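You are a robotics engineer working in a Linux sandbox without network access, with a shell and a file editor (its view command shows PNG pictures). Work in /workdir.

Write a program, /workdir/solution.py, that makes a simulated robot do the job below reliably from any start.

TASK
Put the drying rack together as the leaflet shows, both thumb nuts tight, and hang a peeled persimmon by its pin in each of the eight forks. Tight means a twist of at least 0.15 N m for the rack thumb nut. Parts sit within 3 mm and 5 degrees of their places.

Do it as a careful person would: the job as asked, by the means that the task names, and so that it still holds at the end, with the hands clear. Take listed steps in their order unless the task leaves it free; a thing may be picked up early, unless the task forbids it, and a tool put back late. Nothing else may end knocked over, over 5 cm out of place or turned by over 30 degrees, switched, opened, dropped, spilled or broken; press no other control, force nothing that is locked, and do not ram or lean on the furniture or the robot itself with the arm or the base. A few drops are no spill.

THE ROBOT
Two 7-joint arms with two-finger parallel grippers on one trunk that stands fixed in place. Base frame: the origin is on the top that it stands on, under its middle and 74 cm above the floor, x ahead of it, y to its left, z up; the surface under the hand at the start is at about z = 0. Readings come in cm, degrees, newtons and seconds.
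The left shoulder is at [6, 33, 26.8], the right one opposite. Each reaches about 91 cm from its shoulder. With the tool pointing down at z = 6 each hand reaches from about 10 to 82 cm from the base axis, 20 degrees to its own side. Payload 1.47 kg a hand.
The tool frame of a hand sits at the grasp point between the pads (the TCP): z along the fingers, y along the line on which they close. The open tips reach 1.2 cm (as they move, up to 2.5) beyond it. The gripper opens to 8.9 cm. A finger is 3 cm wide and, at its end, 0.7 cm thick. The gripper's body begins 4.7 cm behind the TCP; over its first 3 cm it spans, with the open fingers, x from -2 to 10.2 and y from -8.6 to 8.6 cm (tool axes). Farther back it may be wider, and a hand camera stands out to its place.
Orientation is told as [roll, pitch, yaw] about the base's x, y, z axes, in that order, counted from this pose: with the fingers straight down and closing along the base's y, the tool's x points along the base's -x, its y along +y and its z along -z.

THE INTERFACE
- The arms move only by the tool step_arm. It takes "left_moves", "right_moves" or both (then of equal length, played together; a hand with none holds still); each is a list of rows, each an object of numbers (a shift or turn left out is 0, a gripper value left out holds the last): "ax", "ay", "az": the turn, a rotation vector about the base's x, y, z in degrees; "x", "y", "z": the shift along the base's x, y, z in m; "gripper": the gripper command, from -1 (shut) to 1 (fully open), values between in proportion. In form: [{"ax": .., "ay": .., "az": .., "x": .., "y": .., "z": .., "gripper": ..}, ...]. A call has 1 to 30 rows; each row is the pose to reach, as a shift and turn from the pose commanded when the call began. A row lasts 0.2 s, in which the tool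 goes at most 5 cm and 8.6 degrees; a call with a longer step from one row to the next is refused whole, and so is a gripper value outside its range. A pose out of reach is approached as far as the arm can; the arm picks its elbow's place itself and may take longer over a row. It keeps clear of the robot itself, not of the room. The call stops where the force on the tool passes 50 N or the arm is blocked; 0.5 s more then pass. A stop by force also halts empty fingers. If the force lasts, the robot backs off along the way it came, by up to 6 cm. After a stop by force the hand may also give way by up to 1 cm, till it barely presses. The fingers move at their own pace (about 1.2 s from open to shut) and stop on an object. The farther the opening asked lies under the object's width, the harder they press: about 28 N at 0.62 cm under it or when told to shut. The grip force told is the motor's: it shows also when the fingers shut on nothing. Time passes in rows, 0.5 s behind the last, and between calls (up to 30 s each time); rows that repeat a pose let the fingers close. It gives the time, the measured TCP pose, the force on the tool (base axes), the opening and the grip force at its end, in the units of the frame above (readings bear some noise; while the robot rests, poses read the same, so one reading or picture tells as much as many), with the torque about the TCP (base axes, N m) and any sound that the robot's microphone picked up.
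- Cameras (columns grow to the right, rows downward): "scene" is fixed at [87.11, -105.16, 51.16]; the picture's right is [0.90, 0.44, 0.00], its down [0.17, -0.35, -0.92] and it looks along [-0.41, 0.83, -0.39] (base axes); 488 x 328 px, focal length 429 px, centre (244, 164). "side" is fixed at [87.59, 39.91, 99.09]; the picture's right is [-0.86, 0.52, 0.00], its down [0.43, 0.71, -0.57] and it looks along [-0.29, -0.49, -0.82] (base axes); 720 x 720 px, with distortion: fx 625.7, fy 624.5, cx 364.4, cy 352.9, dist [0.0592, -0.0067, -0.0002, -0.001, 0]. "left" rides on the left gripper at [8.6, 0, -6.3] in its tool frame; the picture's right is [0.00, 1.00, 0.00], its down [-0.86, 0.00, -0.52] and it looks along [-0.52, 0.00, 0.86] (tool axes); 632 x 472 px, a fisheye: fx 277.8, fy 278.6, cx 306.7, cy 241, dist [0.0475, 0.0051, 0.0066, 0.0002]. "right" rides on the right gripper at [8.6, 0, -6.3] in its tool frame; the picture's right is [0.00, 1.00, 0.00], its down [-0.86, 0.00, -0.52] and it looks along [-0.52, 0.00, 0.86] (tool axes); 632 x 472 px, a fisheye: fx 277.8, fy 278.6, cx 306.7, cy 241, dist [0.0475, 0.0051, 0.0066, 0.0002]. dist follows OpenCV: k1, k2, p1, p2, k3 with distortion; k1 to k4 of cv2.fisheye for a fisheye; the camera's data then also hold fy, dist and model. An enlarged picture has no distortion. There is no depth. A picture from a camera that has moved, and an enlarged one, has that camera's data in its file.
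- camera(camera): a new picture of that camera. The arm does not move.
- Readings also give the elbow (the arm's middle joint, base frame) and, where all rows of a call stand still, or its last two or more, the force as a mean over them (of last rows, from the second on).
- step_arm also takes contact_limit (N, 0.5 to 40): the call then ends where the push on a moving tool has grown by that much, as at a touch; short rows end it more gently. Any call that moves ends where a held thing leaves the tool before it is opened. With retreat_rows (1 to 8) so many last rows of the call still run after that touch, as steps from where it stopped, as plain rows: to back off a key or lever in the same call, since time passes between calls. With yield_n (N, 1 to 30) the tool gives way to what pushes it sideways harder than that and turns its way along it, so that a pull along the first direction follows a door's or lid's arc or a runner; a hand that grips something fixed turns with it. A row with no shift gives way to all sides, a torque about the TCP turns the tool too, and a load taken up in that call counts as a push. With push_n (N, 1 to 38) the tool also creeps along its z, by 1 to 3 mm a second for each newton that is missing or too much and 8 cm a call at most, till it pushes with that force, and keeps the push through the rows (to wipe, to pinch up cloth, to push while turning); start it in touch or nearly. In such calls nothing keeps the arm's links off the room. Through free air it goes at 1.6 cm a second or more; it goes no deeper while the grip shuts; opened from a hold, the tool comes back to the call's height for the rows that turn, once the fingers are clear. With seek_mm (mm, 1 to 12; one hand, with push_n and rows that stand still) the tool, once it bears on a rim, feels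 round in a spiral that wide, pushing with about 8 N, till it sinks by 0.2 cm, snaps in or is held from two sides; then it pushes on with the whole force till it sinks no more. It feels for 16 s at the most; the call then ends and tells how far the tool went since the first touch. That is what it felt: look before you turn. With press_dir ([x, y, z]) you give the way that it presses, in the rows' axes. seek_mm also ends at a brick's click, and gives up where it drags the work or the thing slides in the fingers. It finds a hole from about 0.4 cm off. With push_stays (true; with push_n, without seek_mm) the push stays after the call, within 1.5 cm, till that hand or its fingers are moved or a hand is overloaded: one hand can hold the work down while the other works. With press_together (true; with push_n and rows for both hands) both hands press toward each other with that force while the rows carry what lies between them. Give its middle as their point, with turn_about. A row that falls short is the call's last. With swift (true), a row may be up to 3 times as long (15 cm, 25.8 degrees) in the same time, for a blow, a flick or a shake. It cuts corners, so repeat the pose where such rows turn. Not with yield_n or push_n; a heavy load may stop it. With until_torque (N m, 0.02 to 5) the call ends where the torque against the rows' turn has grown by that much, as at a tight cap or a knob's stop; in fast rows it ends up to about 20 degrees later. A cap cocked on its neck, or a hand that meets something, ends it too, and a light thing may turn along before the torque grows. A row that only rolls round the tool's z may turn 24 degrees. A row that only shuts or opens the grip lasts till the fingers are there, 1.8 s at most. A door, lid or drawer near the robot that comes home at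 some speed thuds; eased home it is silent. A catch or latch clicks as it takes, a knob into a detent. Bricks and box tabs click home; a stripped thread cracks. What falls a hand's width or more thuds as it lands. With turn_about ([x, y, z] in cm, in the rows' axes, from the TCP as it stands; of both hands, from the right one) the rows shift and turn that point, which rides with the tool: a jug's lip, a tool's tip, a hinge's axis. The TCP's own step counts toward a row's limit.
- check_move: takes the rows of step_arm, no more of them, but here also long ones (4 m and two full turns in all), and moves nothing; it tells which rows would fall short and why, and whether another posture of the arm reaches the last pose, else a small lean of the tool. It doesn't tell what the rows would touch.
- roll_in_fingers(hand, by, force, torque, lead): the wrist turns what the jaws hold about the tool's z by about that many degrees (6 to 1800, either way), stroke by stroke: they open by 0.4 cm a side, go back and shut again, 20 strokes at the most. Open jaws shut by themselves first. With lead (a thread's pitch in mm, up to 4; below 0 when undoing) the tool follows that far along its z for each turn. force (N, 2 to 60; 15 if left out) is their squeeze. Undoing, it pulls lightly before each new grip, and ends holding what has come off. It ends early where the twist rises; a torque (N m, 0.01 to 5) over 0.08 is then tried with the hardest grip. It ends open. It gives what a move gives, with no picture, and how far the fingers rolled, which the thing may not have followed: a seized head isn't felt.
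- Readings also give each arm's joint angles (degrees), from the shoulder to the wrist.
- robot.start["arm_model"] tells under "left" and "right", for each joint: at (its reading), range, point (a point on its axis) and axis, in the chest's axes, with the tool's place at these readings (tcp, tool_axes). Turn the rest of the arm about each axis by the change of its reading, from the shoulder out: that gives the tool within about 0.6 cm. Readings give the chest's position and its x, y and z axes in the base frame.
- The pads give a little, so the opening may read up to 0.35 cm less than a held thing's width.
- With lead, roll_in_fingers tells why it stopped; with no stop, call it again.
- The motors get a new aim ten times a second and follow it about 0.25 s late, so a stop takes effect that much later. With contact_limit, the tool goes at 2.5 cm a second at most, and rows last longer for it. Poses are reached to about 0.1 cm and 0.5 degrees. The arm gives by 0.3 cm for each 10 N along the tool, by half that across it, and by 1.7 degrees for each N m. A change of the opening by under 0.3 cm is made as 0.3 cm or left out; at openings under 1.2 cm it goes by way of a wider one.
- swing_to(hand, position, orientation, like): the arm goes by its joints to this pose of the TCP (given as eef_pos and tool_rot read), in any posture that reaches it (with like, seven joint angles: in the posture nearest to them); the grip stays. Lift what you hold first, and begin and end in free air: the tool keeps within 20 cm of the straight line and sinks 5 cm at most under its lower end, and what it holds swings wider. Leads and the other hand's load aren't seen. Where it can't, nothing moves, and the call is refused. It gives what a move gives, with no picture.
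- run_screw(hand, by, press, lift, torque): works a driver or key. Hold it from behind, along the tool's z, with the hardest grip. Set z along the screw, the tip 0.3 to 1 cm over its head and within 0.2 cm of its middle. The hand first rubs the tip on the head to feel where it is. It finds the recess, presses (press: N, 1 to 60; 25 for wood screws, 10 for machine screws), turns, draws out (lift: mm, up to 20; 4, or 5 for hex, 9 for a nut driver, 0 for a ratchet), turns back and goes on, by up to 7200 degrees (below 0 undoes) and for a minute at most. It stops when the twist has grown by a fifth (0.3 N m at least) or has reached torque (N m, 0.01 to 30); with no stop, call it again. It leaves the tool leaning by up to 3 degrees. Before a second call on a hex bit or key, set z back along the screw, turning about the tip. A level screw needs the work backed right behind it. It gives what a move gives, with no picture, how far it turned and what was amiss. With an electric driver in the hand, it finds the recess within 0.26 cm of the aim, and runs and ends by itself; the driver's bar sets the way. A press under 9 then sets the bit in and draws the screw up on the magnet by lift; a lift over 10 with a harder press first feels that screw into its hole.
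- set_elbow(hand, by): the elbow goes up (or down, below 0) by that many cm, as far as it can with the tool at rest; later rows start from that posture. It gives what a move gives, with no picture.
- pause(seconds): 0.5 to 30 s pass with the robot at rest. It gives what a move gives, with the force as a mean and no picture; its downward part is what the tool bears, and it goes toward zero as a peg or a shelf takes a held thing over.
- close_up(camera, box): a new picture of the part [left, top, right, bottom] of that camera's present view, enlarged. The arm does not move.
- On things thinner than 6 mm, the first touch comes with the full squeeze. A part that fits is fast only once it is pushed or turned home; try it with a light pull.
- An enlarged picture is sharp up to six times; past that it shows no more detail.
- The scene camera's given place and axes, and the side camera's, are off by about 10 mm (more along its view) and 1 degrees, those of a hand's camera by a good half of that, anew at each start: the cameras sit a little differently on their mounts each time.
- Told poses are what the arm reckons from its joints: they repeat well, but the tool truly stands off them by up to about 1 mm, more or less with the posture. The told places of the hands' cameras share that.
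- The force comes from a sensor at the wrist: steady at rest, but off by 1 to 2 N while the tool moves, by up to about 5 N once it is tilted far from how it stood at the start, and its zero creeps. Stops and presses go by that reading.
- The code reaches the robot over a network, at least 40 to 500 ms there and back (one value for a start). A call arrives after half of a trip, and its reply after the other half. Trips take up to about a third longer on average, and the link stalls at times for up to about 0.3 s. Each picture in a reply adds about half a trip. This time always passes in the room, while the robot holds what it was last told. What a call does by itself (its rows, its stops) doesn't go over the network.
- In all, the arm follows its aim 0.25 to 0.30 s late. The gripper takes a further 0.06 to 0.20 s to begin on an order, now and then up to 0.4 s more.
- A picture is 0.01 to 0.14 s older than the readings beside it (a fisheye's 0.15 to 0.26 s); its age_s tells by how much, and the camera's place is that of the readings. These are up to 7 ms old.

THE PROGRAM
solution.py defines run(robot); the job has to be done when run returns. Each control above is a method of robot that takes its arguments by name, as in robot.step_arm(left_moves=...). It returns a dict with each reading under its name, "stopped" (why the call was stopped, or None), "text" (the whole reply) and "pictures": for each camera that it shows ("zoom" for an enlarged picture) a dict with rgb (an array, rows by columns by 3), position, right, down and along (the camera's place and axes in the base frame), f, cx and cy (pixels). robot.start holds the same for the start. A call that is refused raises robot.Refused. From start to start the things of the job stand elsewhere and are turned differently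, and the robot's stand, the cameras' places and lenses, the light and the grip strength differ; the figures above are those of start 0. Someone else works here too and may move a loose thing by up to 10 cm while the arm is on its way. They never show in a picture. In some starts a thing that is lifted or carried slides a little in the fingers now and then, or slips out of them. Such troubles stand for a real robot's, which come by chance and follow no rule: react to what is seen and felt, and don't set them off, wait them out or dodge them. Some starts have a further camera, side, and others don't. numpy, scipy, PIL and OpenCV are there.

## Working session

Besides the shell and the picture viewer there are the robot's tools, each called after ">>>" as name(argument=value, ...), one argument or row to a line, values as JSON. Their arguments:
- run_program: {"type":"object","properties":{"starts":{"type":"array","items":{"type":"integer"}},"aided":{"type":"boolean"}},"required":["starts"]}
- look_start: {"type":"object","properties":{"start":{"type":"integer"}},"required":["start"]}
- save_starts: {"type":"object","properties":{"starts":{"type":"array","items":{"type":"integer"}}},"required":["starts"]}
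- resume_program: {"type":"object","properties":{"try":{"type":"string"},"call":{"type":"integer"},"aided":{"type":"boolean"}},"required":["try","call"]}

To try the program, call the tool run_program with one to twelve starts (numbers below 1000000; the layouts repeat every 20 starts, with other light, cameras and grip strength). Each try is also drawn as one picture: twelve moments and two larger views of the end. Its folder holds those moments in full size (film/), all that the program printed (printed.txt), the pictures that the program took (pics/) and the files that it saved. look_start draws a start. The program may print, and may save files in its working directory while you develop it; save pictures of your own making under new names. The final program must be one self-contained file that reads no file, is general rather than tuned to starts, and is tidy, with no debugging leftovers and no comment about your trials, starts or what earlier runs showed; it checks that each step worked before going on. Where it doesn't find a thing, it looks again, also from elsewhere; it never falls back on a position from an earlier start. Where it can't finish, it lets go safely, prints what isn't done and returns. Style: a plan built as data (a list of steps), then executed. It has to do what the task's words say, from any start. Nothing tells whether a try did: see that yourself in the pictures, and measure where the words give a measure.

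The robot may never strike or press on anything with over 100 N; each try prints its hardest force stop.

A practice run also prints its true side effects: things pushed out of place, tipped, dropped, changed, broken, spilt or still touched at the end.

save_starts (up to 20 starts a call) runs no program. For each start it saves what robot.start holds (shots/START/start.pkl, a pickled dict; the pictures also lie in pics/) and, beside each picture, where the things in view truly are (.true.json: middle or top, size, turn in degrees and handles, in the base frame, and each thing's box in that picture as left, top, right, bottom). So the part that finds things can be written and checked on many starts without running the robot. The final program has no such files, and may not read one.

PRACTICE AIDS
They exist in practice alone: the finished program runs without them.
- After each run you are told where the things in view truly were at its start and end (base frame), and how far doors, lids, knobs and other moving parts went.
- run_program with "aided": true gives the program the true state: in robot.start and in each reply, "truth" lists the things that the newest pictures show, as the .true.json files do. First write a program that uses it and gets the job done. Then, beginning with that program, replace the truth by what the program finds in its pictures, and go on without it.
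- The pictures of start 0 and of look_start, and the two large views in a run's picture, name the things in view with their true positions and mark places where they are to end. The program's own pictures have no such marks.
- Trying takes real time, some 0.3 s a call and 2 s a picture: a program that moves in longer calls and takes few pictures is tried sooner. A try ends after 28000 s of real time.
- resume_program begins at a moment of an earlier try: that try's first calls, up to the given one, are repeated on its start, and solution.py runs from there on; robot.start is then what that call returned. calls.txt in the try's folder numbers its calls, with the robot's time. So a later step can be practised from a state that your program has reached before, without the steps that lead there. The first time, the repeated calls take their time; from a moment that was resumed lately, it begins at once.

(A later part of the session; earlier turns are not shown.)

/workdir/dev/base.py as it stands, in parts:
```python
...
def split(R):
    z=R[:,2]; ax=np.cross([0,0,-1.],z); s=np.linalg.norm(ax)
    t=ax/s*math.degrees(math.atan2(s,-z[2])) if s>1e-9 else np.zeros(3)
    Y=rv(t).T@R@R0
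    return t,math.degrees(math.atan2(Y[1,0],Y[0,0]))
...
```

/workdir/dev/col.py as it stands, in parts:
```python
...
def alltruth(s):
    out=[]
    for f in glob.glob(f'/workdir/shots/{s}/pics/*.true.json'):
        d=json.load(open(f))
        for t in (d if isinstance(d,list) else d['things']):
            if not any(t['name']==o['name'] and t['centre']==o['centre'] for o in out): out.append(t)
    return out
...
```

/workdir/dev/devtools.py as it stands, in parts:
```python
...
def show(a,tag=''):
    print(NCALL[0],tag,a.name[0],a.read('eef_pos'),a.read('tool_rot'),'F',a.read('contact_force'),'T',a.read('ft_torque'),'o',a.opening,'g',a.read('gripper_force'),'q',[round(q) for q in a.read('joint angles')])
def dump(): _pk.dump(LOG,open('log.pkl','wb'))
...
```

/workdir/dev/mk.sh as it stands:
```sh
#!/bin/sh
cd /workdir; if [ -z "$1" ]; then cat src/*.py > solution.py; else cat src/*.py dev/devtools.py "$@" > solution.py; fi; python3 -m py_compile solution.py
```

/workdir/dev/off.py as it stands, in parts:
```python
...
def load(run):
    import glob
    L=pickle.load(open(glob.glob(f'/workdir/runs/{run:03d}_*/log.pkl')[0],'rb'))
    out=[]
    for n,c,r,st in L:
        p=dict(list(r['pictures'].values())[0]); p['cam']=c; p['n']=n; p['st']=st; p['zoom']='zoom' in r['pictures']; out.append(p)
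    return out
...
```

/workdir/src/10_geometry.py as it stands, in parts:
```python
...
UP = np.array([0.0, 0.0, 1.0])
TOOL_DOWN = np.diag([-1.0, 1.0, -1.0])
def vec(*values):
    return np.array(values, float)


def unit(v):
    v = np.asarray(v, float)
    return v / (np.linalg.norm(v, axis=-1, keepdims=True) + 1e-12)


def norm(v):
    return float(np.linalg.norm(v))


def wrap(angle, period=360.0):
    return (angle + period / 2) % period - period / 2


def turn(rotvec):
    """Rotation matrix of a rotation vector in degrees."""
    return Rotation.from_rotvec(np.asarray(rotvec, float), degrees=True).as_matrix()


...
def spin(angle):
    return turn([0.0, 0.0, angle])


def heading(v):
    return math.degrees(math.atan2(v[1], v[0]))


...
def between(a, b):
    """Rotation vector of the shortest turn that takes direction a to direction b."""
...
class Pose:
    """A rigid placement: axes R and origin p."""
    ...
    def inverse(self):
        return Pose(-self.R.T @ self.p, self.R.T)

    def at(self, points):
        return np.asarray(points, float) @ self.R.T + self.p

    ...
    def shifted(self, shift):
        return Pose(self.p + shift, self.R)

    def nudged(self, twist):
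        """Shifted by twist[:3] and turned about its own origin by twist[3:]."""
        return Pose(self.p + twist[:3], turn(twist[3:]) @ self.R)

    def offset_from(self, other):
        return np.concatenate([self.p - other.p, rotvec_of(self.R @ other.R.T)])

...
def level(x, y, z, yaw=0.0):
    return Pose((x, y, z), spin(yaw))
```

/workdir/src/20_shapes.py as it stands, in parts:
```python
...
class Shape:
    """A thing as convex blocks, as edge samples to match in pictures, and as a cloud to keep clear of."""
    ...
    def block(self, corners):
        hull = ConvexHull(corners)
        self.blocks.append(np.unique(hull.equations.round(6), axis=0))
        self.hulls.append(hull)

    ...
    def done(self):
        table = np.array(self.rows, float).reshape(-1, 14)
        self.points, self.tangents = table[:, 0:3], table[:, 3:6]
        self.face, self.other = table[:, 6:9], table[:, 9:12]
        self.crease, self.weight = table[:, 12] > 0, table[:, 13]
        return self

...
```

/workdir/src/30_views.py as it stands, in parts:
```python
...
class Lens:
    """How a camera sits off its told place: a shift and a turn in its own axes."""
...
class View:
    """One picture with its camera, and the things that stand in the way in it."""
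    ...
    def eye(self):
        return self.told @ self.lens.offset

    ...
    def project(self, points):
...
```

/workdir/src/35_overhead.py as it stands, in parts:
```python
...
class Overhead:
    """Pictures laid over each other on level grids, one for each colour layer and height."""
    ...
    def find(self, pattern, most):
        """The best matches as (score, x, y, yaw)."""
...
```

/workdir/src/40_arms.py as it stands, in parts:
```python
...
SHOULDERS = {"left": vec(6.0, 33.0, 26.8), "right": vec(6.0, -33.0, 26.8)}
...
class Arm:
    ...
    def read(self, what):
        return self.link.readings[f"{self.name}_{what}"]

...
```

```bash
cd /workdir; cat dev/devtools.py dev/lib.py dev/col.py dev/det.py dev/mont.py; cat dev/e11.py
```

```text
import pickle as _pk
np.set_printoptions(suppress=True,precision=2,linewidth=200)
LOG=[]; NCALL=[0]; TRUTH={}
_call=Link.call
def _logged(self,control,**a):
    r=_call(self,control,**a); NCALL[0]+=1
    if r.get('pictures'): LOG.append((NCALL[0],a.get('camera'),r,{k:v for k,v in self.readings.items() if k not in('pictures','truth')}))
    if r.get('truth'): TRUTH['now']=r['truth']
    extra=[l for l in r['text'].split('\n') if not l.startswith(('left_','right_','left joints','right joints','chest','time_s'))]
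    extra=[l for l in extra if 'changed by as much' not in l]
    if control not in('camera','close_up') and extra: print('   [%d %s]'%(NCALL[0],control),' | '.join(extra)[:400])
    return r
Link.call=_logged
def show(a,tag=''):
    print(NCALL[0],tag,a.name[0],a.read('eef_pos'),a.read('tool_rot'),'F',a.read('contact_force'),'T',a.read('ft_torque'),'o',a.opening,'g',a.read('gripper_force'),'q',[round(q) for q in a.read('joint angles')])
def dump(): _pk.dump(LOG,open('log.pkl','wb'))
def fixed(link,cam,P,half):
    v=View(link.robot.start['pictures'][cam] if cam in link.robot.start['pictures'] else link.call('camera',camera=cam)['pictures'][cam],Lens()); u=np.clip(v.project(np.array(P,float)),half,v.size-half)
    return link.call('close_up',camera=cam,box=[int(x) for x in (*(u-half),*(u+half))])
def truth(name): return [t for t in TRUTH.get('now',[]) if name in t['name']]
import glob,pickle,sys,os
sys.path.insert(0,'/workdir/dev')
for _f in sorted(glob.glob('/workdir/src/*.py')):
    exec(compile(open(_f).read(),_f,'exec'))
from mont import mont
np.set_printoptions(suppress=True,precision=3,linewidth=200)
def loadlog(run):
    L=pickle.load(open(glob.glob(f'/workdir/runs/{run:03d}_*/log.pkl')[0],'rb')); out={}
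    for n,c,r,st in L:
        p=dict(list(r['pictures'].values())[0]); p['cam']=c; p['n']=n; p['st']=st; p['zoom']='zoom' in r['pictures']; p['truth']=r.get('truth'); out[n]=p
    return out
def draw(view,items,im=None,sc=1):
    if im is None: im=cv2.resize(view.rgb[:,:,::-1],None,fx=sc,fy=sc,interpolation=cv2.INTER_CUBIC).copy()
    for shape,pose in items:
        i=shape.visible(pose.local(view.eye.p)); P=pose.at(shape.points[i]); P=P[view.clear(P)]
        for u in (view.project(P)+0.5)*sc-0.5: cv2.circle(im,(int(round(u[0]*16)),int(round(u[1]*16))),14,(255,255,0),-1,cv2.LINE_AA,4)
    return im
def paramfit(build,par,free,pose,V,spans=(0.3,0.2,0.12,0.1),dof=(0,1,5)):
    from scipy.optimize import least_squares
    from scipy.spatial import cKDTree
    par=dict(par)
    for span in spans:
        s=build(**par); T=cKDTree(s.points); S=[]
        for v in V:
            p,n,w=Traces(v,s,pose,span).planes()
            if len(p): S.append((v,T.query(p)[1],n,w))
        D=[]
        for k in free:
            for e in (1e-4,-1e-4):
                q=build(**{**par,k:par[k]+e})
                if len(q.points)==len(s.points): D.append((q.points-s.points)/e); break
        D=np.array(D)
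        def tw(x):
            t=np.zeros(6); t[list(dof)]=x[:len(dof)]; return t
        def res(x):
            P=pose.nudged(tw(x)).at(s.points+np.tensordot(x[len(dof):],D,1))
            return np.concatenate([(v.eye.local(P[i])*n).sum(1)*np.sqrt(w) for v,i,n,w in S]+[x*0.01])
        r=least_squares(res,np.zeros(len(dof)+len(free)),loss='cauchy',f_scale=0.025)
        pose=pose.nudged(tw(r.x))
        for k,d in zip(free,r.x[len(dof):]): par[k]+=d
    print({k:round(float(par[k]),3) for k in free},pose.p,round(pose.yaw,2),'med',np.median(abs(r.fun)).round(4),len(r.fun))
    return par,pose
exec(open('/workdir/dev/lib.py').read())
import json
def alltruth(s):
    out=[]
    for f in glob.glob(f'/workdir/shots/{s}/pics/*.true.json'):
        d=json.load(open(f))
        for t in (d if isinstance(d,list) else d['things']):
            if not any(t['name']==o['name'] and t['centre']==o['centre'] for o in out): out.append(t)
    return out
rows={}
for s in range(20):
    d=pickle.load(open(f'shots/{s}/start.pkl','rb')); T=alltruth(s)
    for cam in ('left','right'):
        v=View(d['pictures'][cam],Lens()); im=v.smooth(0.7)[0]
        def add(k,P):
            P=np.array(P,float).reshape(-1,3); P=P[v.shows(P)&(v.project(P)[:,1]<290)]
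            if len(P): rows.setdefault(k,[]).append(np.r_[s,np.median(v.sample(im,P[None])[0],0)])
        for t in T:
            c=np.array(t['centre']); n=t['name']; p=level(*c[:2],t.get('foot_top_z',[0])[0],t.get('yaw',0))
            if 'peeled' in n: add('orange',[c+[x,y,-1.2] for x,y in ring(1.5,8)])
            if 'nut' in n: add('red',[c+[x,y,0.5] for x,y in ring(0.6,8)])
            if n=='rack post': add('post',[c+[0,0,z] for z in (-3,-2,-1,0,1,2)])
            if n=='fork rail': add('rail',p.at([[x,0,1.6] for x in (-6,-3,0,3,6)])); add('green',p.at([[x,y,.5] for x in FORK_PLACES for y in (-3,3)]))
            if 'base' in n: add('basewood',p.at([[x,0,2] for x in (-3,0,3)])); add('steel',p.at([[x,5,2] for x in (-3,0,3)])); add('steel',p.at([[x,-5,2] for x in (-3,0,3)]))
            if n=='fork rail tray': add('tray',p.at([[x,y,.5] for x in (-3,0) for y in (-10,0,10)]))
            if 'leaflet' in n: add('leaf',[[c[0]+x,c[1]+y,13-1.5*x] for x in (-3,0,3) for y in range(-18,19,4)])
        add('table',[[x,y,0] for x in (34,35,70,71) for y in range(-50,30,4)])
        add('basket',[[45,48,1],[44,44,1]])
for k,r in rows.items():
    r=np.array(r); c=r[:,1:]+8; u=np.log(c[:,0]/c[:,1]); w=np.log(c[:,1]/c[:,2])
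    print(f'{k:9s}',len(r),'R/G',np.percentile(u,[2,10,50,90,98]).round(2),'G/B',np.percentile(w,[2,10,50,90,98]).round(2),'max',np.percentile(r[:,1:].max(1),[2,50,98]).round())
exec(open('/workdir/dev/col.py').read().split('rows={}')[0])
import time
def toolpose(d,c): return Pose(d[c+'_eef_pos'],Rotation.from_euler('xyz',d[c+'_tool_rot'],degrees=True).as_matrix()@TOOL_DOWN)
def report(tag,found,T,period):
    out=[]; hit=0
    for sc,x,y,yaw in found:
        t=min(T,key=lambda t:math.hypot(t['centre'][0]-x,t['centre'][1]-y),default=None); e=math.hypot(t['centre'][0]-x,t['centre'][1]-y) if t else 99
        if e<2: hit+=1; out.append((sc,e,abs(wrap(yaw-t['yaw']-(90 if tag=='T' else 0),period)) if period else 0))
    miss=[f'{sc:.2f}@{x:.0f},{y:.0f}' for sc,x,y,yaw in found if not any(math.hypot(t['centre'][0]-x,t['centre'][1]-y)<2 for t in T)]
    o=np.array(out or [(0,0,0)])
    return f"{tag}{hit}/{len(T)} {o[:,0].min():.2f} e{o[:,1].max():.1f}"+(f" a{o[:,2].max():.0f}" if period else '')+(' FP '+' '.join(miss[:2]) if miss else '')
def evaluate(s,views,T):
    t0=time.time(); o=Overhead(views); g=lambda n:[t for t in T if t['name']==n or (n[0]=='*' and n[1:] in t['name'])]
    lf=o.find(LEAFLET_PATTERN,1); r=[report('L',lf,g('*leaflet'),360)]
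    if lf:
        for v in views: v.screens.append((LEAFLET,level(lf[0][1],lf[0][2],0,lf[0][3])))
        o=Overhead(views)
    for tag,p,n,name,per in (('B',BASE_PATTERN,2,'*base',180),('T',TRAY_PATTERN,3,'*tray',180),('R',RAIL_PATTERN,2,'fork rail',180),('P',STANDING_POST_PATTERN,4,'rack post',0),('N',NUT_PATTERN,4,'*nut',0),('F',FRUIT_PATTERN,10,'*peeled',0)):
        r.append(report(tag,o.find(p,n),g(name),per))
    print(s,' | '.join(r),f'{time.time()-t0:.1f}s'); return o
if __name__=='__main__':
  for s in range(0,20,2):
    d=pickle.load(open(f'/workdir/shots/{s}/start.pkl','rb'))
    evaluate(s,[View(d['pictures'][c],Lens(),[(hand_screen(8.9),toolpose(d,c))]) for c in ('left','right')],alltruth(s))
import sys,cv2,numpy as np,os
def mont(files,out,cols=3,w=None):
    ims=[]
    for f in files:
        im=cv2.imread(f) if isinstance(f,str) else f
        if w: im=cv2.resize(im,(w,int(im.shape[0]*w/im.shape[1])),interpolation=cv2.INTER_AREA)
        im=np.ascontiguousarray(im)
        if isinstance(f,str): cv2.putText(im,os.path.basename(f)[:-4],(4,16),0,0.55,(0,255,255),1)
        ims.append(im)
    H=max(i.shape[0] for i in ims);W=max(i.shape[1] for i in ims)
    ims=[cv2.copyMakeBorder(i,0,H-i.shape[0],0,W-i.shape[1],0) for i in ims]
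    while len(ims)%cols: ims.append(np.zeros_like(ims[0]))
    cv2.imwrite(out,np.vstack([np.hstack(ims[i:i+cols]) for i in range(0,len(ims),cols)]),[cv2.IMWRITE_JPEG_QUALITY,92])
if __name__=='__main__':
    mont(sys.argv[4:],sys.argv[1],int(sys.argv[2]),int(sys.argv[3]) or None)
def brief(name): return [(t['centre'],t['yaw'],t['tilt']) for t in truth(name)]
OFFS=sorted([(0.11*i,0.11*j) for i in range(-3,4) for j in range(-3,4)],key=lambda d:math.hypot(*d))
def peck(a,held,goal,rim,need,limit):
    for k,(dx,dy) in enumerate(OFFS[:25]):
        g=goal(rim+0.3).shifted(vec(dx,dy,0)); a.shift([0,0,max(0,g.p[2]-a.pose.p[2])],rest=0); a.move(g)
        st=a.step([[0,0,-0.1*k,0,0,0] for k in range(1,11)],contact_limit=limit)
        p=(a.pose@held).p; print('peck',k,(p-(goal(0)@held).p))
        if p[2]<rim-need: return True
def run(robot):
    link=Link(robot); L=Arm(link,'left'); R=Arm(link,'right')
    R.move(Pose([42,-40,36],R.pose.R)); L.move(Pose([42,25,36],L.pose.R))
    R.unfold(vec(45,-40,36)); L.unfold(vec(45,35,36))
    base=level(51.8,-4.53,0,176.05)
    R.grip(4)
    for y,sx in ((-33.5,8),(-42.5,-8)):
        post=level(41.5,y,0.5,90)
        g=Pose(post.at([0,0,POST_WOOD-2.2+2.5]),tool_axes(post.yaw+90))
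        R.move(g.shifted(12*UP),g.shifted(5*UP)); R.move(g,stride=1.5,rest=3); R.grip(0); held=R.pose.inverse()@post
        R.shift([0,0,14],stride=2)
        def goal(z): return base@level(sx,0,z,-90)@held.inverse()
        if R.move(goal(13),goal(5.3),rest=3): return
        peck(R,held,goal,4.8,0.1,4)
        R.step([np.zeros(6)]*20,push_n=6,yield_n=1); show(R,'pushed'); print('foot',base.local((R.pose@held).p))
        R.grip(4); R.shift([0,0,12])
    R.move(Pose([45,-45,28],tool_axes(180)))
    L.grip(4.5); rail=level(52.05,27.4,1.5,0.6)
    g=Pose(rail.at([0,0,0.2+2.48]),tool_axes(rail.yaw+180))
    L.move(g.shifted(14*UP),rest=3)
    L.move(g,stride=1.5,rest=2); L.grip(0); held=L.pose.inverse()@rail
    L.shift([0,0,18],stride=2)
    def goal(z): return base@level(0,0,z,180)@held.inverse()
    L.move(goal(17.5),goal(15.5)); peck(L,held,goal,15.2,0.3,3)
    L.shift([0,0,-3.4],stride=0.2,contact_limit=4); L.wait(); print('rail at',(base.inverse()@L.pose@held).p)
    L.grip(4.5); L.shift([0,0,8])
    for nut,sx in ((level(47.7,14.1,0.5,-91.2+22.5),8),(level(39.6,12.3,0.5,-151+22.5+45),-8)):
        g=Pose(nut.at([0,0,0.7+2.48]),tool_axes(nut.yaw+225))
        L.move(g.shifted(20*UP),g.shifted(6*UP),rest=3); L.grip(4.5)
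        L.move(g,stride=1.5,rest=2); L.grip(0); held=L.pose.inverse()@nut
        L.shift([0,0,18],stride=2)
        def goal(z): return base@level(sx,0,z,180)@held.inverse()
        L.move(goal(18),goal(15.7),rest=3)
        peck(L,held,goal,15.2,0.3,3); show(L,'on')
        home=L.pose; total=0
        def roll(by,rate,**o):
            n=math.ceil(abs(by)/rate); ax=-L.pose.R[:,2]
            return L.step([np.r_[0,0,0,ax*by*k/n] for k in range(1,n+1)],**o)
        for k in range(16):
            a0=L.pose.yaw
            st=roll(-180,22.5 if total<1700 else 6,until_torque=0.06); total+=-wrap(L.pose.yaw-a0+90)+90
            if k%3==0 or st: show(L,f'stroke {total:.0f}')
            if st: break
            L.grip(3.8); roll(180,22.5); L.step([[0,0,-0.05,0,0,0]],0); L.grip(0)
        for k in range(30):
            L.step([[0,0,0,0,0,-3]]*2); tz=L.read('ft_torque')[2]; print(round(L.pose.yaw,1),tz,L.opening,end=' | ')
            if abs(tz)>(0.25 if sx>0 else 0.7): break
        L.wait(1); show(L,'held'); L.grip(3.8); show(L,'open')
        fixed(link,'scene',base.at([sx,0,15]),60); print(brief('nut'),brief('base'),brief('rail'),brief('post'))
        L.shift([0,0,6])
    L.move(Pose([45,35,28],tool_axes(180)))
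    for (x,y,z),drop,o in (((62.5,-46.2,.5),0,0),((62.5,-38,.5),1,0),((53.5,-46.2,.5),2,0),((53.5,-38,.5),3,0),((66.8,-21.9,0),4,1.3)):
        R.grip(3.5); g=Pose([x,y,z+FRUIT_HEIGHT-0.3-0.35+2.48],tool_axes(180))
        R.move(g.shifted(6*UP)); R.move(g,stride=1.5,rest=2); R.grip(o); o1=R.opening; R.shift([0,0,4],stride=1); R.wait(); print('open',o1,R.opening,R.read('gripper_force'),R.force)
        R.move(g.shifted(drop*UP),stride=0.5); R.grip(3.5); R.shift([0,0,5])
    fr=level(53.5,-29.8,0.5); fx,sy=4,1
    g=Pose(fr.at([0,0,FRUIT_HEIGHT-0.3-0.35+2.48]),tool_axes(180))
    R.move(g.shifted(6*UP),rest=3)
    R.move(g,stride=1.5,rest=2); R.grip(1.3); show(R,'shut'); held=R.pose.inverse()@fr
    R.shift([0,0,8],stride=2); show(R,'lift')
    def goal(out,z): return Pose(base.at([fx,sy*out,12.5+z-6.2]),spin(base.yaw+90+180))@held.inverse()
    R.move(goal(11,3),goal(7.5,1.3),rest=3); show(R,'before')
    R.close_view((R.pose@held).at([[0,0,0],[0,0,6.5]]),4)
    R.move(goal(4.55,1.3),stride=0.3,contact_limit=3); R.wait(); show(R,'in')
    fixed(link,'scene',base.at([fx,6,12]),40)
    R.shift([0,0,-1],stride=0.1,contact_limit=2); R.wait(); show(R,'down'); print(base.local((R.pose@held).at([0,0,6.2])))
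    R.close_view((R.pose@held).at([[0,0,0],[0,0,6.5]]),4)
    R.grip(3.5); R.shift([0,0,5]); fixed(link,'scene',base.at([fx,6,12]),40); R.close_view(base.at([[fx,4.5,12]]),5); print(brief('persimmon'))
    dump()
```

View /workdir/start0/pics/000_side.png

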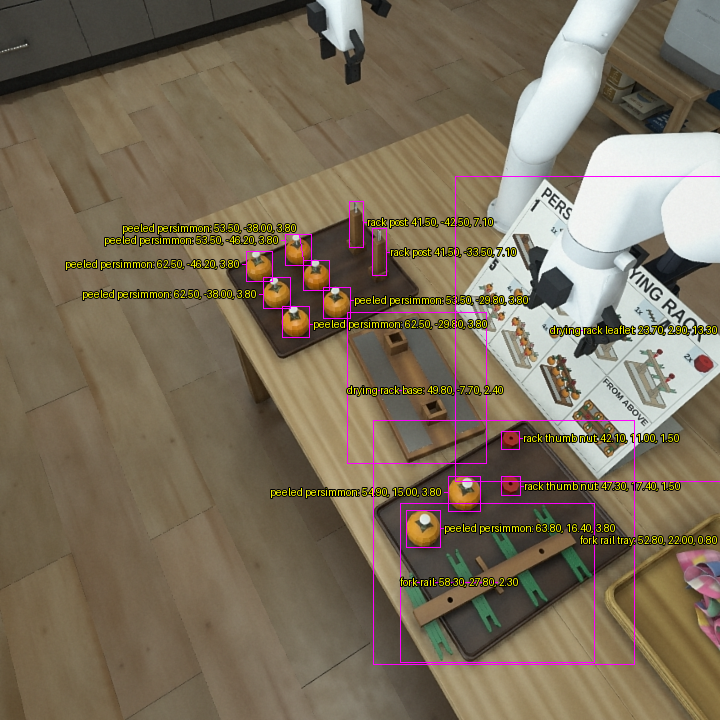

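```bash
cd /workdir; ls runs/015_start22 runs/015_start22/film; cat runs/015_start22/printed.txt | cut -c1-260 | head -90; python3 - <<'E'
import json,glob
for f in glob.glob('/workdir/shots/0/pics/*side*.true.json'):
    d=json.load(open(f))
    for t in (d if isinstance(d,list) else d['things']): print({k:v for k,v in t.items() if k!='box'})
E
```

```text
runs/015_start22:
calls.txt
film
film.png
log.pkl
pics
printed.txt
solution.py

runs/015_start22/film:
00_0s.png
01_24s.png
02_51s.png
03_77s.png
04_107s.png
05_135s.png
06_172s.png
07_221s.png
08_278s.png
09_347s.png
10_435s.png
11_523s.png
peck 0 [-0.01  0.02  4.61]
16 pushed r [43.89, -3.96, 12.9] [0.6, -0.3, 176.1] F [-0.5, 0.6, 5.1] T [0.03, 0.06, 0.02] o 2.0 g 26.7 q [11, 10, 28, 123, -7, 49, 46]
foot [ 8.   -0.01  2.03]
peck 0 [0.05 0.04 4.61]
27 pushed r [59.81, -5.04, 12.9] [0.0, -0.1, 176.7] F [-1.6, -0.7, 7.4] T [-0.09, 0.19, 0.0] o 2.0 g 26.7 q [16, 32, 14, 90, -9, 59, 36]
foot [-8.03 -0.03  2.01]
peck 0 [ 0.   -0.01 14.52]
rail at [-0.04 -0.   12.53]
peck 0 [-0.02 -0.01 14.66]
52 on l [43.83, -3.96, 17.86] [-0.2, -0.1, -138.8] F [-0.7, 0.0, 0.4] T [-0.06, 0.03, 0.0] o 2.6 g 26.8 q [26, 15, 19, 108, -6, 59, 89]
53 stroke 180 l [43.88, -4.06, 17.85] [0.4, 0.3, 41.2] F [-0.6, -1.3, -0.6] T [-0.29, 0.0, 0.01] o 2.6 g 26.8 q [8, 18, 40, 107, -13, 60, -85]
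68 stroke 720 l [43.81, -3.98, 17.76] [-0.1, 0.4, 41.1] F [0.0, -0.4, 0.0] T [-0.1, -0.09, 0.0] o 2.6 g 27.3 q [7, 18, 41, 108, -13, 59, -85]
83 stroke 1261 l [43.79, -3.97, 17.56] [-0.6, -0.2, 41.0] F [-2.2, -0.3, 0.4] T [-0.07, 0.25, 0.01] o 2.6 g 26.5 q [9, 17, 38, 109, -13, 58, -86]
98 stroke 1801 l [43.85, -3.92, 17.43] [-0.9, -0.1, 41.0] F [-2.4, -0.5, 0.3] T [-0.1, 0.21, 0.02] o 2.6 g 26.8 q [7, 17, 40, 109, -13, 57, -85]
   [108 step_arm] stopped in row 29 (left hand): the torque grew by the amount asked; the commanded pose is now the measured one
108 stroke 2152 l [43.77, -3.91, 17.35] [-1.1, -0.1, 51.2] F [-1.9, -0.2, 0.6] T [-0.1, 0.04, -0.06] o 2.6 g 26.7 q [9, 17, 39, 110, -13, 57, -76]
-131.4 0.03 2.6 | -134.6 0.03 2.6 | -137.4 0.05 2.6 | -140.7 0.04 2.6 | -143.6 0.04 2.6 | -146.4 0.04 2.6 | -149.4 0.06 2.6 | -152.4 0.11 2.6 | -155.6 0.11 2.6 | -158.4 0.12 2.6 | -161.4 0.13 2.6 | -164.1 0.17 2.6 | -167.2 0.22 2.6 | -170.0 0.27 2.6 | 123 held
124 open l [43.79, -3.93, 17.39] [-1.0, -0.1, 9.4] F [0.2, 0.4, -0.3] T [-0.07, 0.03, 0.0] o 3.8 g 0.1 q [3, 18, 45, 109, -15, 58, -116]
[([43.8, -3.9, 15.0], -56.0, 0), ([39.6, 12.3, 1.5], -151.0, 0)] [([51.8, -4.5, 2.4], 176.0, 0)] [([51.8, -4.4, 13.3], 176.0, 0)] [([59.8, -4.9, 8.6], 86.0, 0), ([43.8, -3.9, 8.6], 85.0, 0)]
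peck 0 [ 0.05  0.05 14.67]
136 on l [59.85, -4.98, 17.95] [0.1, -0.3, -138.6] F [-0.2, 0.6, 0.3] T [-0.04, 0.0, -0.01] o 2.6 g 27.4 q [16, 45, 32, 65, -23, 75, 87]
137 stroke 180 l [59.83, -5.01, 17.93] [0.4, 0.6, 41.5] F [-0.6, 0.0, -0.5] T [-0.05, 0.06, 0.01] o 2.6 g 27.1 q [5, 55, 58, 62, -44, 83, -84]
152 stroke 720 l [59.81, -4.95, 17.81] [-0.1, 1.1, 41.1] F [-1.6, 2.0, 0.7] T [0.17, 0.31, 0.01] o 2.6 g 27.1 q [4, 55, 59, 64, -44, 82, -84]
167 stroke 1261 l [59.81, -4.91, 17.7] [-0.3, 2.7, 41.1] F [-0.4, 1.9, -0.3] T [0.2, 0.17, 0.01] o 2.6 g 26.8 q [3, 56, 60, 63, -43, 82, -85]
182 stroke 1801 l [59.76, -4.99, 17.51] [-0.2, 2.6, 41.2] F [-1.9, 1.6, -0.3] T [0.17, 0.24, 0.01] o 2.6 g 27.0 q [3, 57, 61, 63, -45, 83, -84]
   [192 step_arm] stopped in row 28 (left hand): the torque grew by the amount asked; the commanded pose is now the measured one
192 stroke 2142 l [59.79, -5.02, 17.47] [0.3, 3.1, 60.7] F [0.3, 0.1, 0.1] T [-0.08, 0.0, -0.04] o 2.6 g 26.9 q [3, 55, 59, 64, -42, 81, -66]
-122.1 0.03 2.6 | -125.0 0.02 2.6 | -128.1 0.02 2.6 | -131.0 0.03 2.6 | -134.1 0.05 2.6 | -137.0 0.04 2.6 | -140.0 0.06 2.6 | -142.8 0.03 2.6 | -145.8 0.06 2.6 | -148.9 0.06 2.6 | -152.1 0.07 2.6 | -154.9 0.11 2.6 | -157.9 0.12 2.6 | -160.8 0.21 2.6 | -164.0 0
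224 open l [59.75, -4.93, 17.42] [0.1, 3.2, -29.4] F [-0.4, 0.3, -0.3] T [-0.05, -0.05, -0.02] o 3.76 g 0.0 q [6, 61, 66, 57, -52, 91, -154]
[([43.8, -3.8, 15.0], -56.0, 0), ([59.7, -5.0, 15.0], -126.0, 0)] [([51.8, -4.4, 2.4], 176.0, 0)] [([51.8, -4.3, 13.3], 176.0, 0), ([52.1, 22.4, 0.8], 91.0, 0)] [([59.7, -5.0, 8.6], 83.0, 0), ([43.8, -3.8, 8.6], 85.0, 0)]
open 1.24 1.08 27.2 [ 0.   0.4 -0.8]
open 1.24 0.96 27.5 [ 0.2  0.4 -0.5]
open 1.28 1.16 26.7 [-0.1  0.7 -0.7]
open 1.32 1.16 26.9 [ 0.1  0.6 -0.6]
open 1.44 1.44 6.3 [-0.1  0.8 -0.8]
276 shut r [53.52, -29.77, 8.81] [0.0, 0.1, 179.7] F [0.1, 0.5, 0.1] T [-0.08, 0.0, 0.01] o 1.48 g 8.0 q [3, 13, 1, 126, 0, 41, 4]
277 lift r [53.5, -29.77, 16.85] [0.0, 0.1, 179.7] F [-0.1, 0.7, -0.8] T [-0.11, -0.02, 0.01] o 1.48 g 7.6 q [3, 5, 1, 121, 0, 54, 4]
278 before r [47.28, -11.68, 15.84] [0.0, 0.0, -94.1] F [-0.1, 0.4, -0.7] T [-0.07, -0.02, 0.02] o 1.48 g 7.0 q [14, 4, 14, 124, -1, 52, -58]
281 in r [47.31, -11.47, 15.88] [0.0, 0.0, -94.1] F [0.3, 0.7, -0.5] T [-0.12, 0.03, 0.02] o 1.48 g 7.7 q [14, 4, 14, 124, -1, 52, -57]
284 down r [47.36, -11.48, 15.8] [0.0, 0.0, -94.2] F [0.2, 0.7, -0.1] T [-0.11, 0.02, 0.02] o 1.48 g 7.7 q [14, 4, 14, 124, -1, 52, -57]
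[ 3.92  7.26 13.69]
[([62.5, -46.2, 3.8], 90.0, 0), ([62.6, -37.8, 3.8], 132.0, 0), ([66.9, -21.9, 3.3], 16.0, 0), ([53.5, -46.2, 3.8], -166.0, 0), ([53.6, -37.9, 3.8], -125.0, 0), ([46.3, -17.5, 2.1], -14.0, 116), ([62.7, 15.5, 3.8], -47.0, 0), ([54.2, 15.4, 3.8], -10.0, 0)]
{'name': 'drying rack base', 'centre': [49.8, -7.7, 2.4], 'size': [28.0, 15.0, 4.8], 'yaw': 82.0, 'tilt': 0, 'foot_top_z': [0.0, 4.8]}
{'name': 'rack post', 'centre': [41.5, -42.5, 7.1], 'size': [2.0, 2.0, 13.2], 'yaw': 90.0, 'tilt': 0, 'foot_top_z': [0.5, 13.7]}
{'name': 'rack post', 'centre': [41.5, -33.5, 7.1], 'size': [2.0, 2.0, 13.2], 'yaw': 90.0, 'tilt': 0, 'foot_top_z': [0.5, 13.7]}
{'name': 'fork rail', 'centre': [58.3, 27.8, 2.3], 'size': [27.0, 12.2, 1.6], 'yaw': -5.0, 'tilt': 0, 'foot_top_z': [1.5, 3.1]}
{'name': 'peeled persimmon', 'centre': [62.5, -46.2, 3.8], 'size': [5.3, 5.3, 6.5], 'yaw': 90.0, 'tilt': 0, 'foot_top_z': [0.5, 7.0]}
{'name': 'peeled persimmon', 'centre': [62.5, -38.0, 3.8], 'size': [5.3, 5.3, 6.5], 'yaw': 127.0, 'tilt': 0, 'foot_top_z': [0.5, 7.0]}
{'name': 'peeled persimmon', 'centre': [62.5, -29.8, 3.8], 'size': [5.3, 5.3, 6.5], 'yaw': 164.0, 'tilt': 0, 'foot_top_z': [0.5, 7.0]}
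{'name': 'peeled persimmon', 'centre': [53.5, -46.2, 3.8], 'size': [5.3, 5.3, 6.5], 'yaw': -159.0, 'tilt': 0, 'foot_top_z': [0.5, 7.0]}
{'name': 'peeled persimmon', 'centre': [53.5, -38.0, 3.8], 'size': [5.3, 5.3, 6.5], 'yaw': -122.0, 'tilt': 0, 'foot_top_z': [0.5, 7.0]}
{'name': 'peeled persimmon', 'centre': [53.5, -29.8, 3.8], 'size': [5.3, 5.3, 6.5], 'yaw': -85.0, 'tilt': 0, 'foot_top_z': [0.5, 7.0]}
{'name': 'peeled persimmon', 'centre': [63.8, 16.4, 3.8], 'size': [5.3, 5.3, 6.5], 'yaw': -89.0, 'tilt': 0, 'foot_top_z': [0.5, 7.0]}
{'name': 'peeled persimmon', 'centre': [54.9, 15.0, 3.8], 'size': [5.3, 5.3, 6.5], 'yaw': -10.0, 'tilt': 0, 'foot_top_z': [0.5, 7.0]}
{'name': 'rack thumb nut', 'centre': [47.3, 17.4, 1.5], 'size': [2.8, 2.8, 1.9], 'yaw': 8.0, 'tilt': 0, 'foot_top_z': [0.5, 2.4]}
{'name': 'rack thumb nut', 'centre': [42.1, 11.0, 1.5], 'size': [2.8, 2.8, 1.9], 'yaw': -29.0, 'tilt': 0, 'foot_top_z': [0.5, 2.4]}
{'name': 'drying rack leaflet', 'centre': [23.7, 2.9, 13.3], 'size': [42.0, 19.3, 26.5], 'yaw': 89.0, 'tilt': 0, 'foot_top_z': [0.0, 26.5]}
{'name': 'fork rail tray', 'centre': [52.8, 22.0, 0.8], 'size': [26.0, 32.0, 1.5], 'yaw': 91.0, 'tilt': 0, 'foot_top_z': [0.0, 1.5]}
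```

```bash
cd /workdir; cat runs/*/printed.txt | grep '^   \[' | sed 's/^   \[[0-9]* //; s/[0-9.-]\+/N/g' | sort | uniq -c | sort -rn | cut -c1-420 | head -30
cat > /tmp/t.py <<'E'
exec(open('/workdir/dev/col.py').read().split('rows={}')[0])
for s in range(20):
    T=alltruth(s); g=lambda n:[t for t in T if t['name']==n or (n[0]=='*' and n[1:] in t['name'])]
    b=g('*base')[0]; B=level(*b['centre'][:2],0,b['yaw'])
    d=lambda p,a:round(norm((np.array(p)-SHOULDERS[a])[:2]))
    print(s,b['centre'][:2],b['yaw'],'L:base',d(B.p,'left'),[d(B.at([x,0,0]),'left') for x in(-8,8)],'R:studs',[d(B.at([x,0,0]),'right') for x in(-8,8)],'rail L/R',[(d(t['centre'],'left'),d(t['centre'],'right')) for t in g('fork rail')],'nuts',[(t['centre'][:2],d(t['centre'],'right')) for t in g('*nut')],'fr',[d(t['centre'],'right') for t in g('*peeled') if t['centre'][1]>-5])
E
python3 /tmp/t.py
```

```text
     37 step_arm] stopped in row N (left hand): the force on the tool changed by as much as was asked; the commanded pose now lies on the row's line, as far along as the tool got
     26 step_arm] stopped in row N (right hand): the force on the tool changed by as much as was asked; the commanded pose now lies on the row's line, as far along as the tool got
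      6 step_arm] left hand out of reach, approached as far as the arm can: row N (row N: joint N at its end (N is at the shoulder); short by N cm and N degrees)
      6 roll_in_fingers] fingers rolled: N | strokes: N
      2 step_arm] stopped in row N (left hand): the torque grew by the amount asked; the commanded pose is now the measured one
      2 roll_in_fingers] stops so far: N, the hardest at N N | fingers rolled: N | strokes: N | stopped: the jaws are shut, and hold nothing
      1 step_arm] heard: thud | stopped in row N (right hand): the held thing left the tool; the commanded pose is now the measured one
      1 roll_in_fingers] heard: thud | stops so far: N, the hardest at N N | fingers rolled: N | strokes: N | stopped: the grip shut on nothing
      1 roll_in_fingers] heard: thud | fingers rolled: N | strokes: N | stopped: the grip shut on nothing
      1 roll_in_fingers] fingers rolled: N | strokes: N | stopped: the grip shut on nothing
0 [49.8, -7.7] 82.0 L:base 60 [65, 56] R:studs [46, 56] rail L/R [(53, 80)] nuts [([47.3, 17.4], 65), ([42.1, 11.0], 57)] fr [76, 69]
1 [48.2, -6.8] 90.0 L:base 58 [64, 53] R:studs [46, 54] rail L/R [(47, 76)] nuts [([48.5, 15.0], 64), ([38.4, 14.0], 57)] fr [75, 68]
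2 [51.8, -4.5] 176.0 L:base 59 [66, 53] R:studs [61, 48] rail L/R [(46, 76)] nuts [([47.7, 14.1], 63), ([39.6, 12.3], 56)] fr [75, 68]
3 [51.4, -7.2] 164.0 L:base 61 [68, 54] R:studs [58, 47] rail L/R [(47, 76)] nuts [([45.2, 13.4], 61), ([34.1, 21.1], 61)] fr [75, 68]
4 [52.8, -4.4] -15.0 L:base 60 [53, 67] R:studs [50, 61] rail L/R [(47, 76)] nuts [([48.4, 11.7], 62), ([43.0, 11.9], 58)] fr [75, 67]
5 [49.1, -7.5] 87.0 L:base 59 [65, 54] R:studs [46, 55] rail L/R [(47, 76)] nuts [([44.6, 13.9], 61), ([39.8, 12.2], 56)] fr [75, 68]
6 [55.7, -8.6] 89.0 L:base 65 [70, 60] R:studs [52, 59] rail L/R [(46, 75)] nuts [([46.2, 13.8], 62), ([42.7, 10.1], 57)] fr [73, 67]
7 [51.0, -5.5] -174.0 L:base 59 [65, 54] R:studs [60, 46] rail L/R [(49, 78)] nuts [([47.5, 16.7], 65), ([40.1, 9.2], 54)] fr [73, 64]
8 [53.7, -7.8] -9.0 L:base 63 [56, 70] R:studs [48, 61] rail L/R [(50, 78)] nuts [([40.2, 16.1], 60), ([35.9, 6.0], 49)] fr [75, 68]
9 [57.2, -7.6] -41.0 L:base 65 [57, 73] R:studs [55, 61] rail L/R [(47, 76)] nuts [([46.5, 13.7], 62), ([38.1, 7.0], 51)] fr [75, 68]
10 [54.6, -5.1] 14.0 L:base 62 [57, 67] R:studs [48, 64] rail L/R [(47, 76)] nuts [([42.4, 13.8], 59), ([28.2, 17.9], 56)] fr [75, 68]
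11 [49.6, -9.1] 90.0 L:base 61 [66, 55] R:studs [46, 54] rail L/R [(47, 75)] nuts [([46.6, 9.5], 59), ([42.4, 17.0], 62)] fr [74, 68]
12 [52.0, -10.7] 156.0 L:base 63 [71, 56] R:studs [57, 46] rail L/R [(47, 76)] nuts [([47.0, 12.2], 61), ([36.4, 7.1], 50)] fr [75, 68]
13 [52.8, -13.3] 161.0 L:base 66 [73, 59] R:studs [57, 45] rail L/R [(48, 72)] nuts [([48.0, 6.1], 57), ([28.8, 13.6], 52)] fr [71, 65]
14 [54.6, -7.2] 89.0 L:base 63 [68, 58] R:studs [52, 59] rail L/R [(47, 76)] nuts [([47.0, 15.0], 63), ([32.1, 18.9], 58)] fr [75, 68]
15 [54.0, -8.3] 91.0 L:base 63 [69, 58] R:studs [51, 58] rail L/R [(47, 76)] nuts [([45.9, 10.8], 59), ([40.5, 10.5], 56)] fr [76, 69]
16 [54.8, -7.0] 87.0 L:base 63 [68, 59] R:studs [52, 60] rail L/R [(47, 76)] nuts [([47.0, 15.0], 63), ([26.4, 18.1], 55)] fr [75, 68]
17 [52.6, -19.2] -4.0 L:base 70 [64, 76] R:studs [41, 56] rail L/R [(48, 68)] nuts [([46.3, 7.9], 57), ([40.8, -3.6], 46)] fr [69, 62]
18 [53.8, -6.1] 21.0 L:base 62 [58, 66] R:studs [47, 63] rail L/R [(53, 80)] nuts [([45.7, 14.8], 62), ([38.8, 14.6], 58)] fr [75, 68]
19 [55.5, -8.3] -80.0 L:base 64 [59, 71] R:studs [58, 54] rail L/R [(47, 77)] nuts [([48.2, 11.7], 61), ([34.1, 22.0], 62)] fr [76, 69]
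```

```bash
cd /workdir; cat > src/40_arms.py <<'E'
# ---------------------------------------------------------------------- arms

SHOULDERS = {"left": vec(6.0, 33.0, 26.8), "right": vec(6.0, -33.0, 26.8)}
WRIST_BACK, WRIST_ASIDE, ARM_SPAN = 24.7, 7.6, 64.9
FULL_OPENING, TWIST_LIMIT = 8.9, 150.0
CAMERA_AT = vec(8.6, 0.0, -6.3)
STILL = np.zeros(6)


class Trouble(Exception):
    """A step didn't work out; the message says how."""


def tip_reach(opening):
    """How far the finger tips stand beyond the TCP; the fingers swing on 5.5 cm links."""
    return math.sqrt(5.5 ** 2 - (opening / 2 - 0.9) ** 2) - 3.0


def tool_axes(yaw, lean=(0.0, 0.0, 0.0)):
    return turn(lean) @ spin(yaw) @ TOOL_DOWN


def yaw_and_lean(axes):
    lean = between(-UP, axes[:, 2])
    return heading((turn(-lean) @ axes @ TOOL_DOWN)[:, 0]), lean


def hand_boxes(opening):
    """The hand as boxes (x0, x1, y0, y1, z0, z1) in the tool frame: two finger ends, then the rest."""
    tip, pad = tip_reach(opening), opening / 2
    boxes = [(-half, half, *sorted((side * (pad + inner), side * (pad + outer))), tip + z0, tip + z1)
             for half, inner, outer, z0, z1 in ((1.5, 0.0, 0.75, -2.6, 0.0), (1.5, 0.0, 1.9, -4.6, -2.6), (2.0, 0.3, 4.1, -9.0, -4.6))
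             for side in (-1, 1)]
    return np.array(boxes + [(-2.0, 2.0, -5.2, 5.2, -6.3, -4.7), (-3.8, 3.8, -5.2, 5.2, -16.0, -6.3), (-6.5, -3.5, -2.2, 2.2, -15.0, -9.5),
                             (-4.6, 4.6, -4.6, 4.6, -26.0, -16.0), (3.0, 10.4, -2.2, 2.2, -10.5, -4.7)])


def box_corners(box):
    return np.array(list(itertools.product(box[0:2], box[2:4], box[4:6])))


@functools.lru_cache(maxsize=None)
def hand_screen(opening):
    """The hand as its own camera sees it."""
    shape = Shape(1.0, 1.5)
    for box in hand_boxes(opening)[:-1]:
        shape.block(box_corners(box))
    return shape.done()


class Link:
    """The robot, with its newest readings."""

    def __init__(self, robot):
        self.robot = robot
        self.readings = robot.start

    def call(self, control, **arguments):
        try:
            reply = getattr(self.robot, control)(**arguments)
        except self.robot.Refused as refusal:
            raise Trouble(f"{control} was refused: {refusal}") from None
        if "left_eef_pos" in reply:
            self.readings = reply
        return reply


class Arm:
    """One arm with its gripper and camera. Rows count from aim, the pose last commanded."""

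    def __init__(self, link, name):
        self.link, self.name = link, name
        self.shoulder = SHOULDERS[name]
        self.side = 1.0 if name == "left" else -1.0
        self.lens = Lens()
        self.optics = link.robot.start["pictures"][name]
        self.mount = self.pose.inverse() @ View(self.optics, self.lens).told
        self.aim = self.pose

    def read(self, what):
        return self.link.readings[f"{self.name}_{what}"]

    @property
    def pose(self):
        angles = Rotation.from_euler("xyz", self.read("tool_rot"), degrees=True)
        return Pose(self.read("eef_pos"), angles.as_matrix() @ TOOL_DOWN)

    @property
    def opening(self):
        return float(self.read("opening"))

    @property
    def squeeze(self):
        return float(self.read("gripper_force"))

    @property
    def force(self):
        return np.array(self.read("contact_force"), float)

    def neutral_yaw(self, p):
        """The yaw at which the last joint is in the middle of its range."""
        return heading(p - self.shoulder) + 180.0

    def posed(self, p, twist=0.0):
        return Pose(p, tool_axes(self.neutral_yaw(np.asarray(p, float)) + twist))

    def twist(self, pose):
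        return wrap(yaw_and_lean(pose.R)[0] - self.neutral_yaw(pose.p))

    def spare_reach(self, pose):
        along = pose.R[:, 2]
        wrist = pose.p - WRIST_BACK * along - self.shoulder
        depth = wrist @ along
        return ARM_SPAN - math.hypot(depth, norm(wrist - depth * along) - WRIST_ASIDE)

    def reaches(self, pose, spare=0.7):
        return self.spare_reach(pose) > spare and abs(self.twist(pose)) < TWIST_LIMIT

    def within_reach(self, p, spare=2.5):
        """The point itself, or the nearest one toward the shoulder that the tool reaches pointing down."""
        p = np.array(p, float)
        while self.spare_reach(self.posed(p)) < spare:
            p[:2] += unit((self.shoulder - p)[:2])
        return p

    def route(self, start, goal, stride):
        """Poses from start to goal that never take the last joint past its stop."""
        (_, lean0), (_, lean1) = yaw_and_lean(start.R), yaw_and_lean(goal.R)
        yaw0, yaw1 = (self.neutral_yaw(pose.p) + self.twist(pose) for pose in (start, goal))
        count = max(1, math.ceil(norm(goal.p - start.p) / stride), math.ceil((abs(yaw1 - yaw0) + norm(lean1 - lean0)) / 7.5))
        return [Pose(start.p + share * (goal.p - start.p), tool_axes(yaw0 + share * (yaw1 - yaw0), lean0 + share * (lean1 - lean0)))
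                for share in np.arange(1, count + 1) / count]

    def rows(self, twists, opening=None):
        names, scales = ("x", "y", "z", "ax", "ay", "az"), (0.01, 0.01, 0.01, 1, 1, 1)
        grip = {} if opening is None else {"gripper": float(np.clip(2 * opening / FULL_OPENING - 1, -1, 1))}
        return {f"{self.name}_moves": [dict(zip(names, map(float, np.multiply(twist, scales))), **grip) for twist in twists]}

    def step(self, twists, opening=None, **options):
        """Plays rows given as twists from the aim. Gives why it was stopped, or None."""
        reply = self.link.call("step_arm", **self.rows(twists, opening), **options)
        end = self.aim.nudged(np.asarray(twists[-1], float))
        if reply["stopped"] and "contact_limit" in options and norm(twists[-1][3:]) < 1e-6:
            way = unit(end.p - self.aim.p)
            self.aim = self.aim.shifted(way * (way @ (self.pose.p - self.aim.p)))
        elif reply["stopped"] or "push_n" in options or "yield_n" in options:
            self.aim = self.pose
        else:
            self.aim = end
        error = self.pose.offset_from(self.aim)
        if norm(error[:3]) > 0.4 or norm(error[3:]) > 2.5:
            self.aim = self.pose
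        return reply["stopped"]

    def move(self, *goals, stride=3.5, **options):
        """Goes through the goals in turn. Gives why it was stopped, or None."""
        poses = [self.aim]
        for goal in goals:
            poses += self.route(poses[-1], goal, stride)
        poses = poses[1:] + poses[-1:]
        for first in range(0, len(poses), 22):
            stopped = self.step([pose.offset_from(self.aim) for pose in poses[first:first + 22]], **options)
            if stopped:
                return stopped
        return None

    def go(self, *goals, **options):
        """A move through free air, which has to arrive."""
        stopped = self.move(*goals, **options)
        if stopped or norm(self.pose.p - goals[-1].p) > 1.0:
            raise Trouble(f"the {self.name} hand didn't arrive: {stopped or 'out of reach'}")

    def feel(self, shift, limit, stride=0.5):
        """A straight move that ends at a touch of that many newtons. Gives why it was stopped, or None."""
        count = int(np.clip(math.ceil(norm(shift) / stride), 1, 29))
        shares = [*(np.arange(1, count + 1) / count), 1.0]
        return self.step([np.r_[share * np.asarray(shift), 0, 0, 0] for share in shares], contact_limit=limit)

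    def roll(self, angle, rate, **options):
        """Turns about the tool's z, clockwise as seen along the fingers."""
        count = math.ceil(abs(angle) / rate)
        return self.step([np.r_[0, 0, 0, self.aim.R[:, 2] * angle * k / count] for k in range(1, count + 1)], **options)

    def grip(self, opening):
        self.step([STILL], opening)

    def wait(self, seconds=0.5):
        self.link.call("pause", seconds=seconds)

    def screens(self):
        return [(hand_screen(round(self.opening, 1)), self.pose)]

    def wide_view(self):
        picture = self.link.call("camera", camera=self.name)["pictures"][self.name]
        return View(picture, self.lens, self.screens())

    def outlook(self, pose):
        """A view with no picture in it, as the camera would have it with the tool at that pose."""
        view = View(self.optics, self.lens)
        view.told = pose @ self.mount
        return view

    def close_view(self, points, border=1.0):
        """An enlarged picture of the given points with some room about them."""
        whole = self.outlook(self.pose)
        points = np.asarray(points, float).reshape(-1, 3)
        pixels = whole.project(points)
        room = border * whole.focal[0] / np.linalg.norm(points - whole.eye.p, axis=1).min()
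        low, high = pixels.min(0) - room, pixels.max(0) + room
        half = float(np.clip((high - low).max() / 2, 45, 200))
        middle = np.clip((low + high) / 2, half, whole.size - half)
        box = [int(v) for v in (*(middle - half), *(middle + half))]
        picture = self.link.call("close_up", camera=self.name, box=box)["pictures"]["zoom"]
        return View(picture, self.lens, self.screens())

    def unfold(self, position):
        """Swings to the position with the elbow up and the last joint mid-range."""
        outward = heading(position - self.shoulder)
        self.link.call("swing_to", hand=self.name, position=[float(v) for v in position],
                       orientation=[0.0, 0.0, float(wrap(outward + 180.0))], like=[-self.side * outward, 0, 0, 110, 0, 75, 0])
        self.wait()
        self.aim = self.pose


E
cat > dev/e12.py <<'E'
def run(robot):
    link=Link(robot); L=Arm(link,'left'); R=Arm(link,'right')
    for a in (R,L):
        spot=vec(44,a.side*35,36)
        a.go(Pose([max(a.aim.p[0],36),a.aim.p[1],36],a.aim.R),Pose(spot,a.aim.R))
    for a in (R,L): a.unfold(vec(44,a.side*35,36)); show(a)
    views=[]
    L.go(L.posed([42,48,35]))
    for y in (-55,-33,-11):
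        R.go(Pose(R.within_reach([56,y,32]),tool_axes(180))); views.append(R.wide_view())
    o=Overhead(views); b=o.find(BASE_PATTERN,1); print(b)
    _,x,y,yaw=b[0]; base=level(x,y,0,yaw)
    def calib(a):
        for tw,z,dx,dy in ((0,26,0,0),(-115,21,0,0),(-55,27,-3,5),(55,19,0,0),(115,25,-3,-5)):
            p=a.posed(a.within_reach(base.p+[dx,dy,z]),tw); a.go(p); show(a)
            a.close_view(base.at([[sx*13,sy*7,2] for sx in(-1,1) for sy in(-1,1)]),1.5)
    calib(R); R.go(R.posed([42,-48,35]))
    for y in (33,13,-7):
        L.go(Pose(L.within_reach([56,y,32]),tool_axes(180))); views.append(L.wide_view())
    calib(L); L.go(L.posed([42,48,35]))
    dump()
E
dev/mk.sh dev/e12.py
```

```text
(no output)
```

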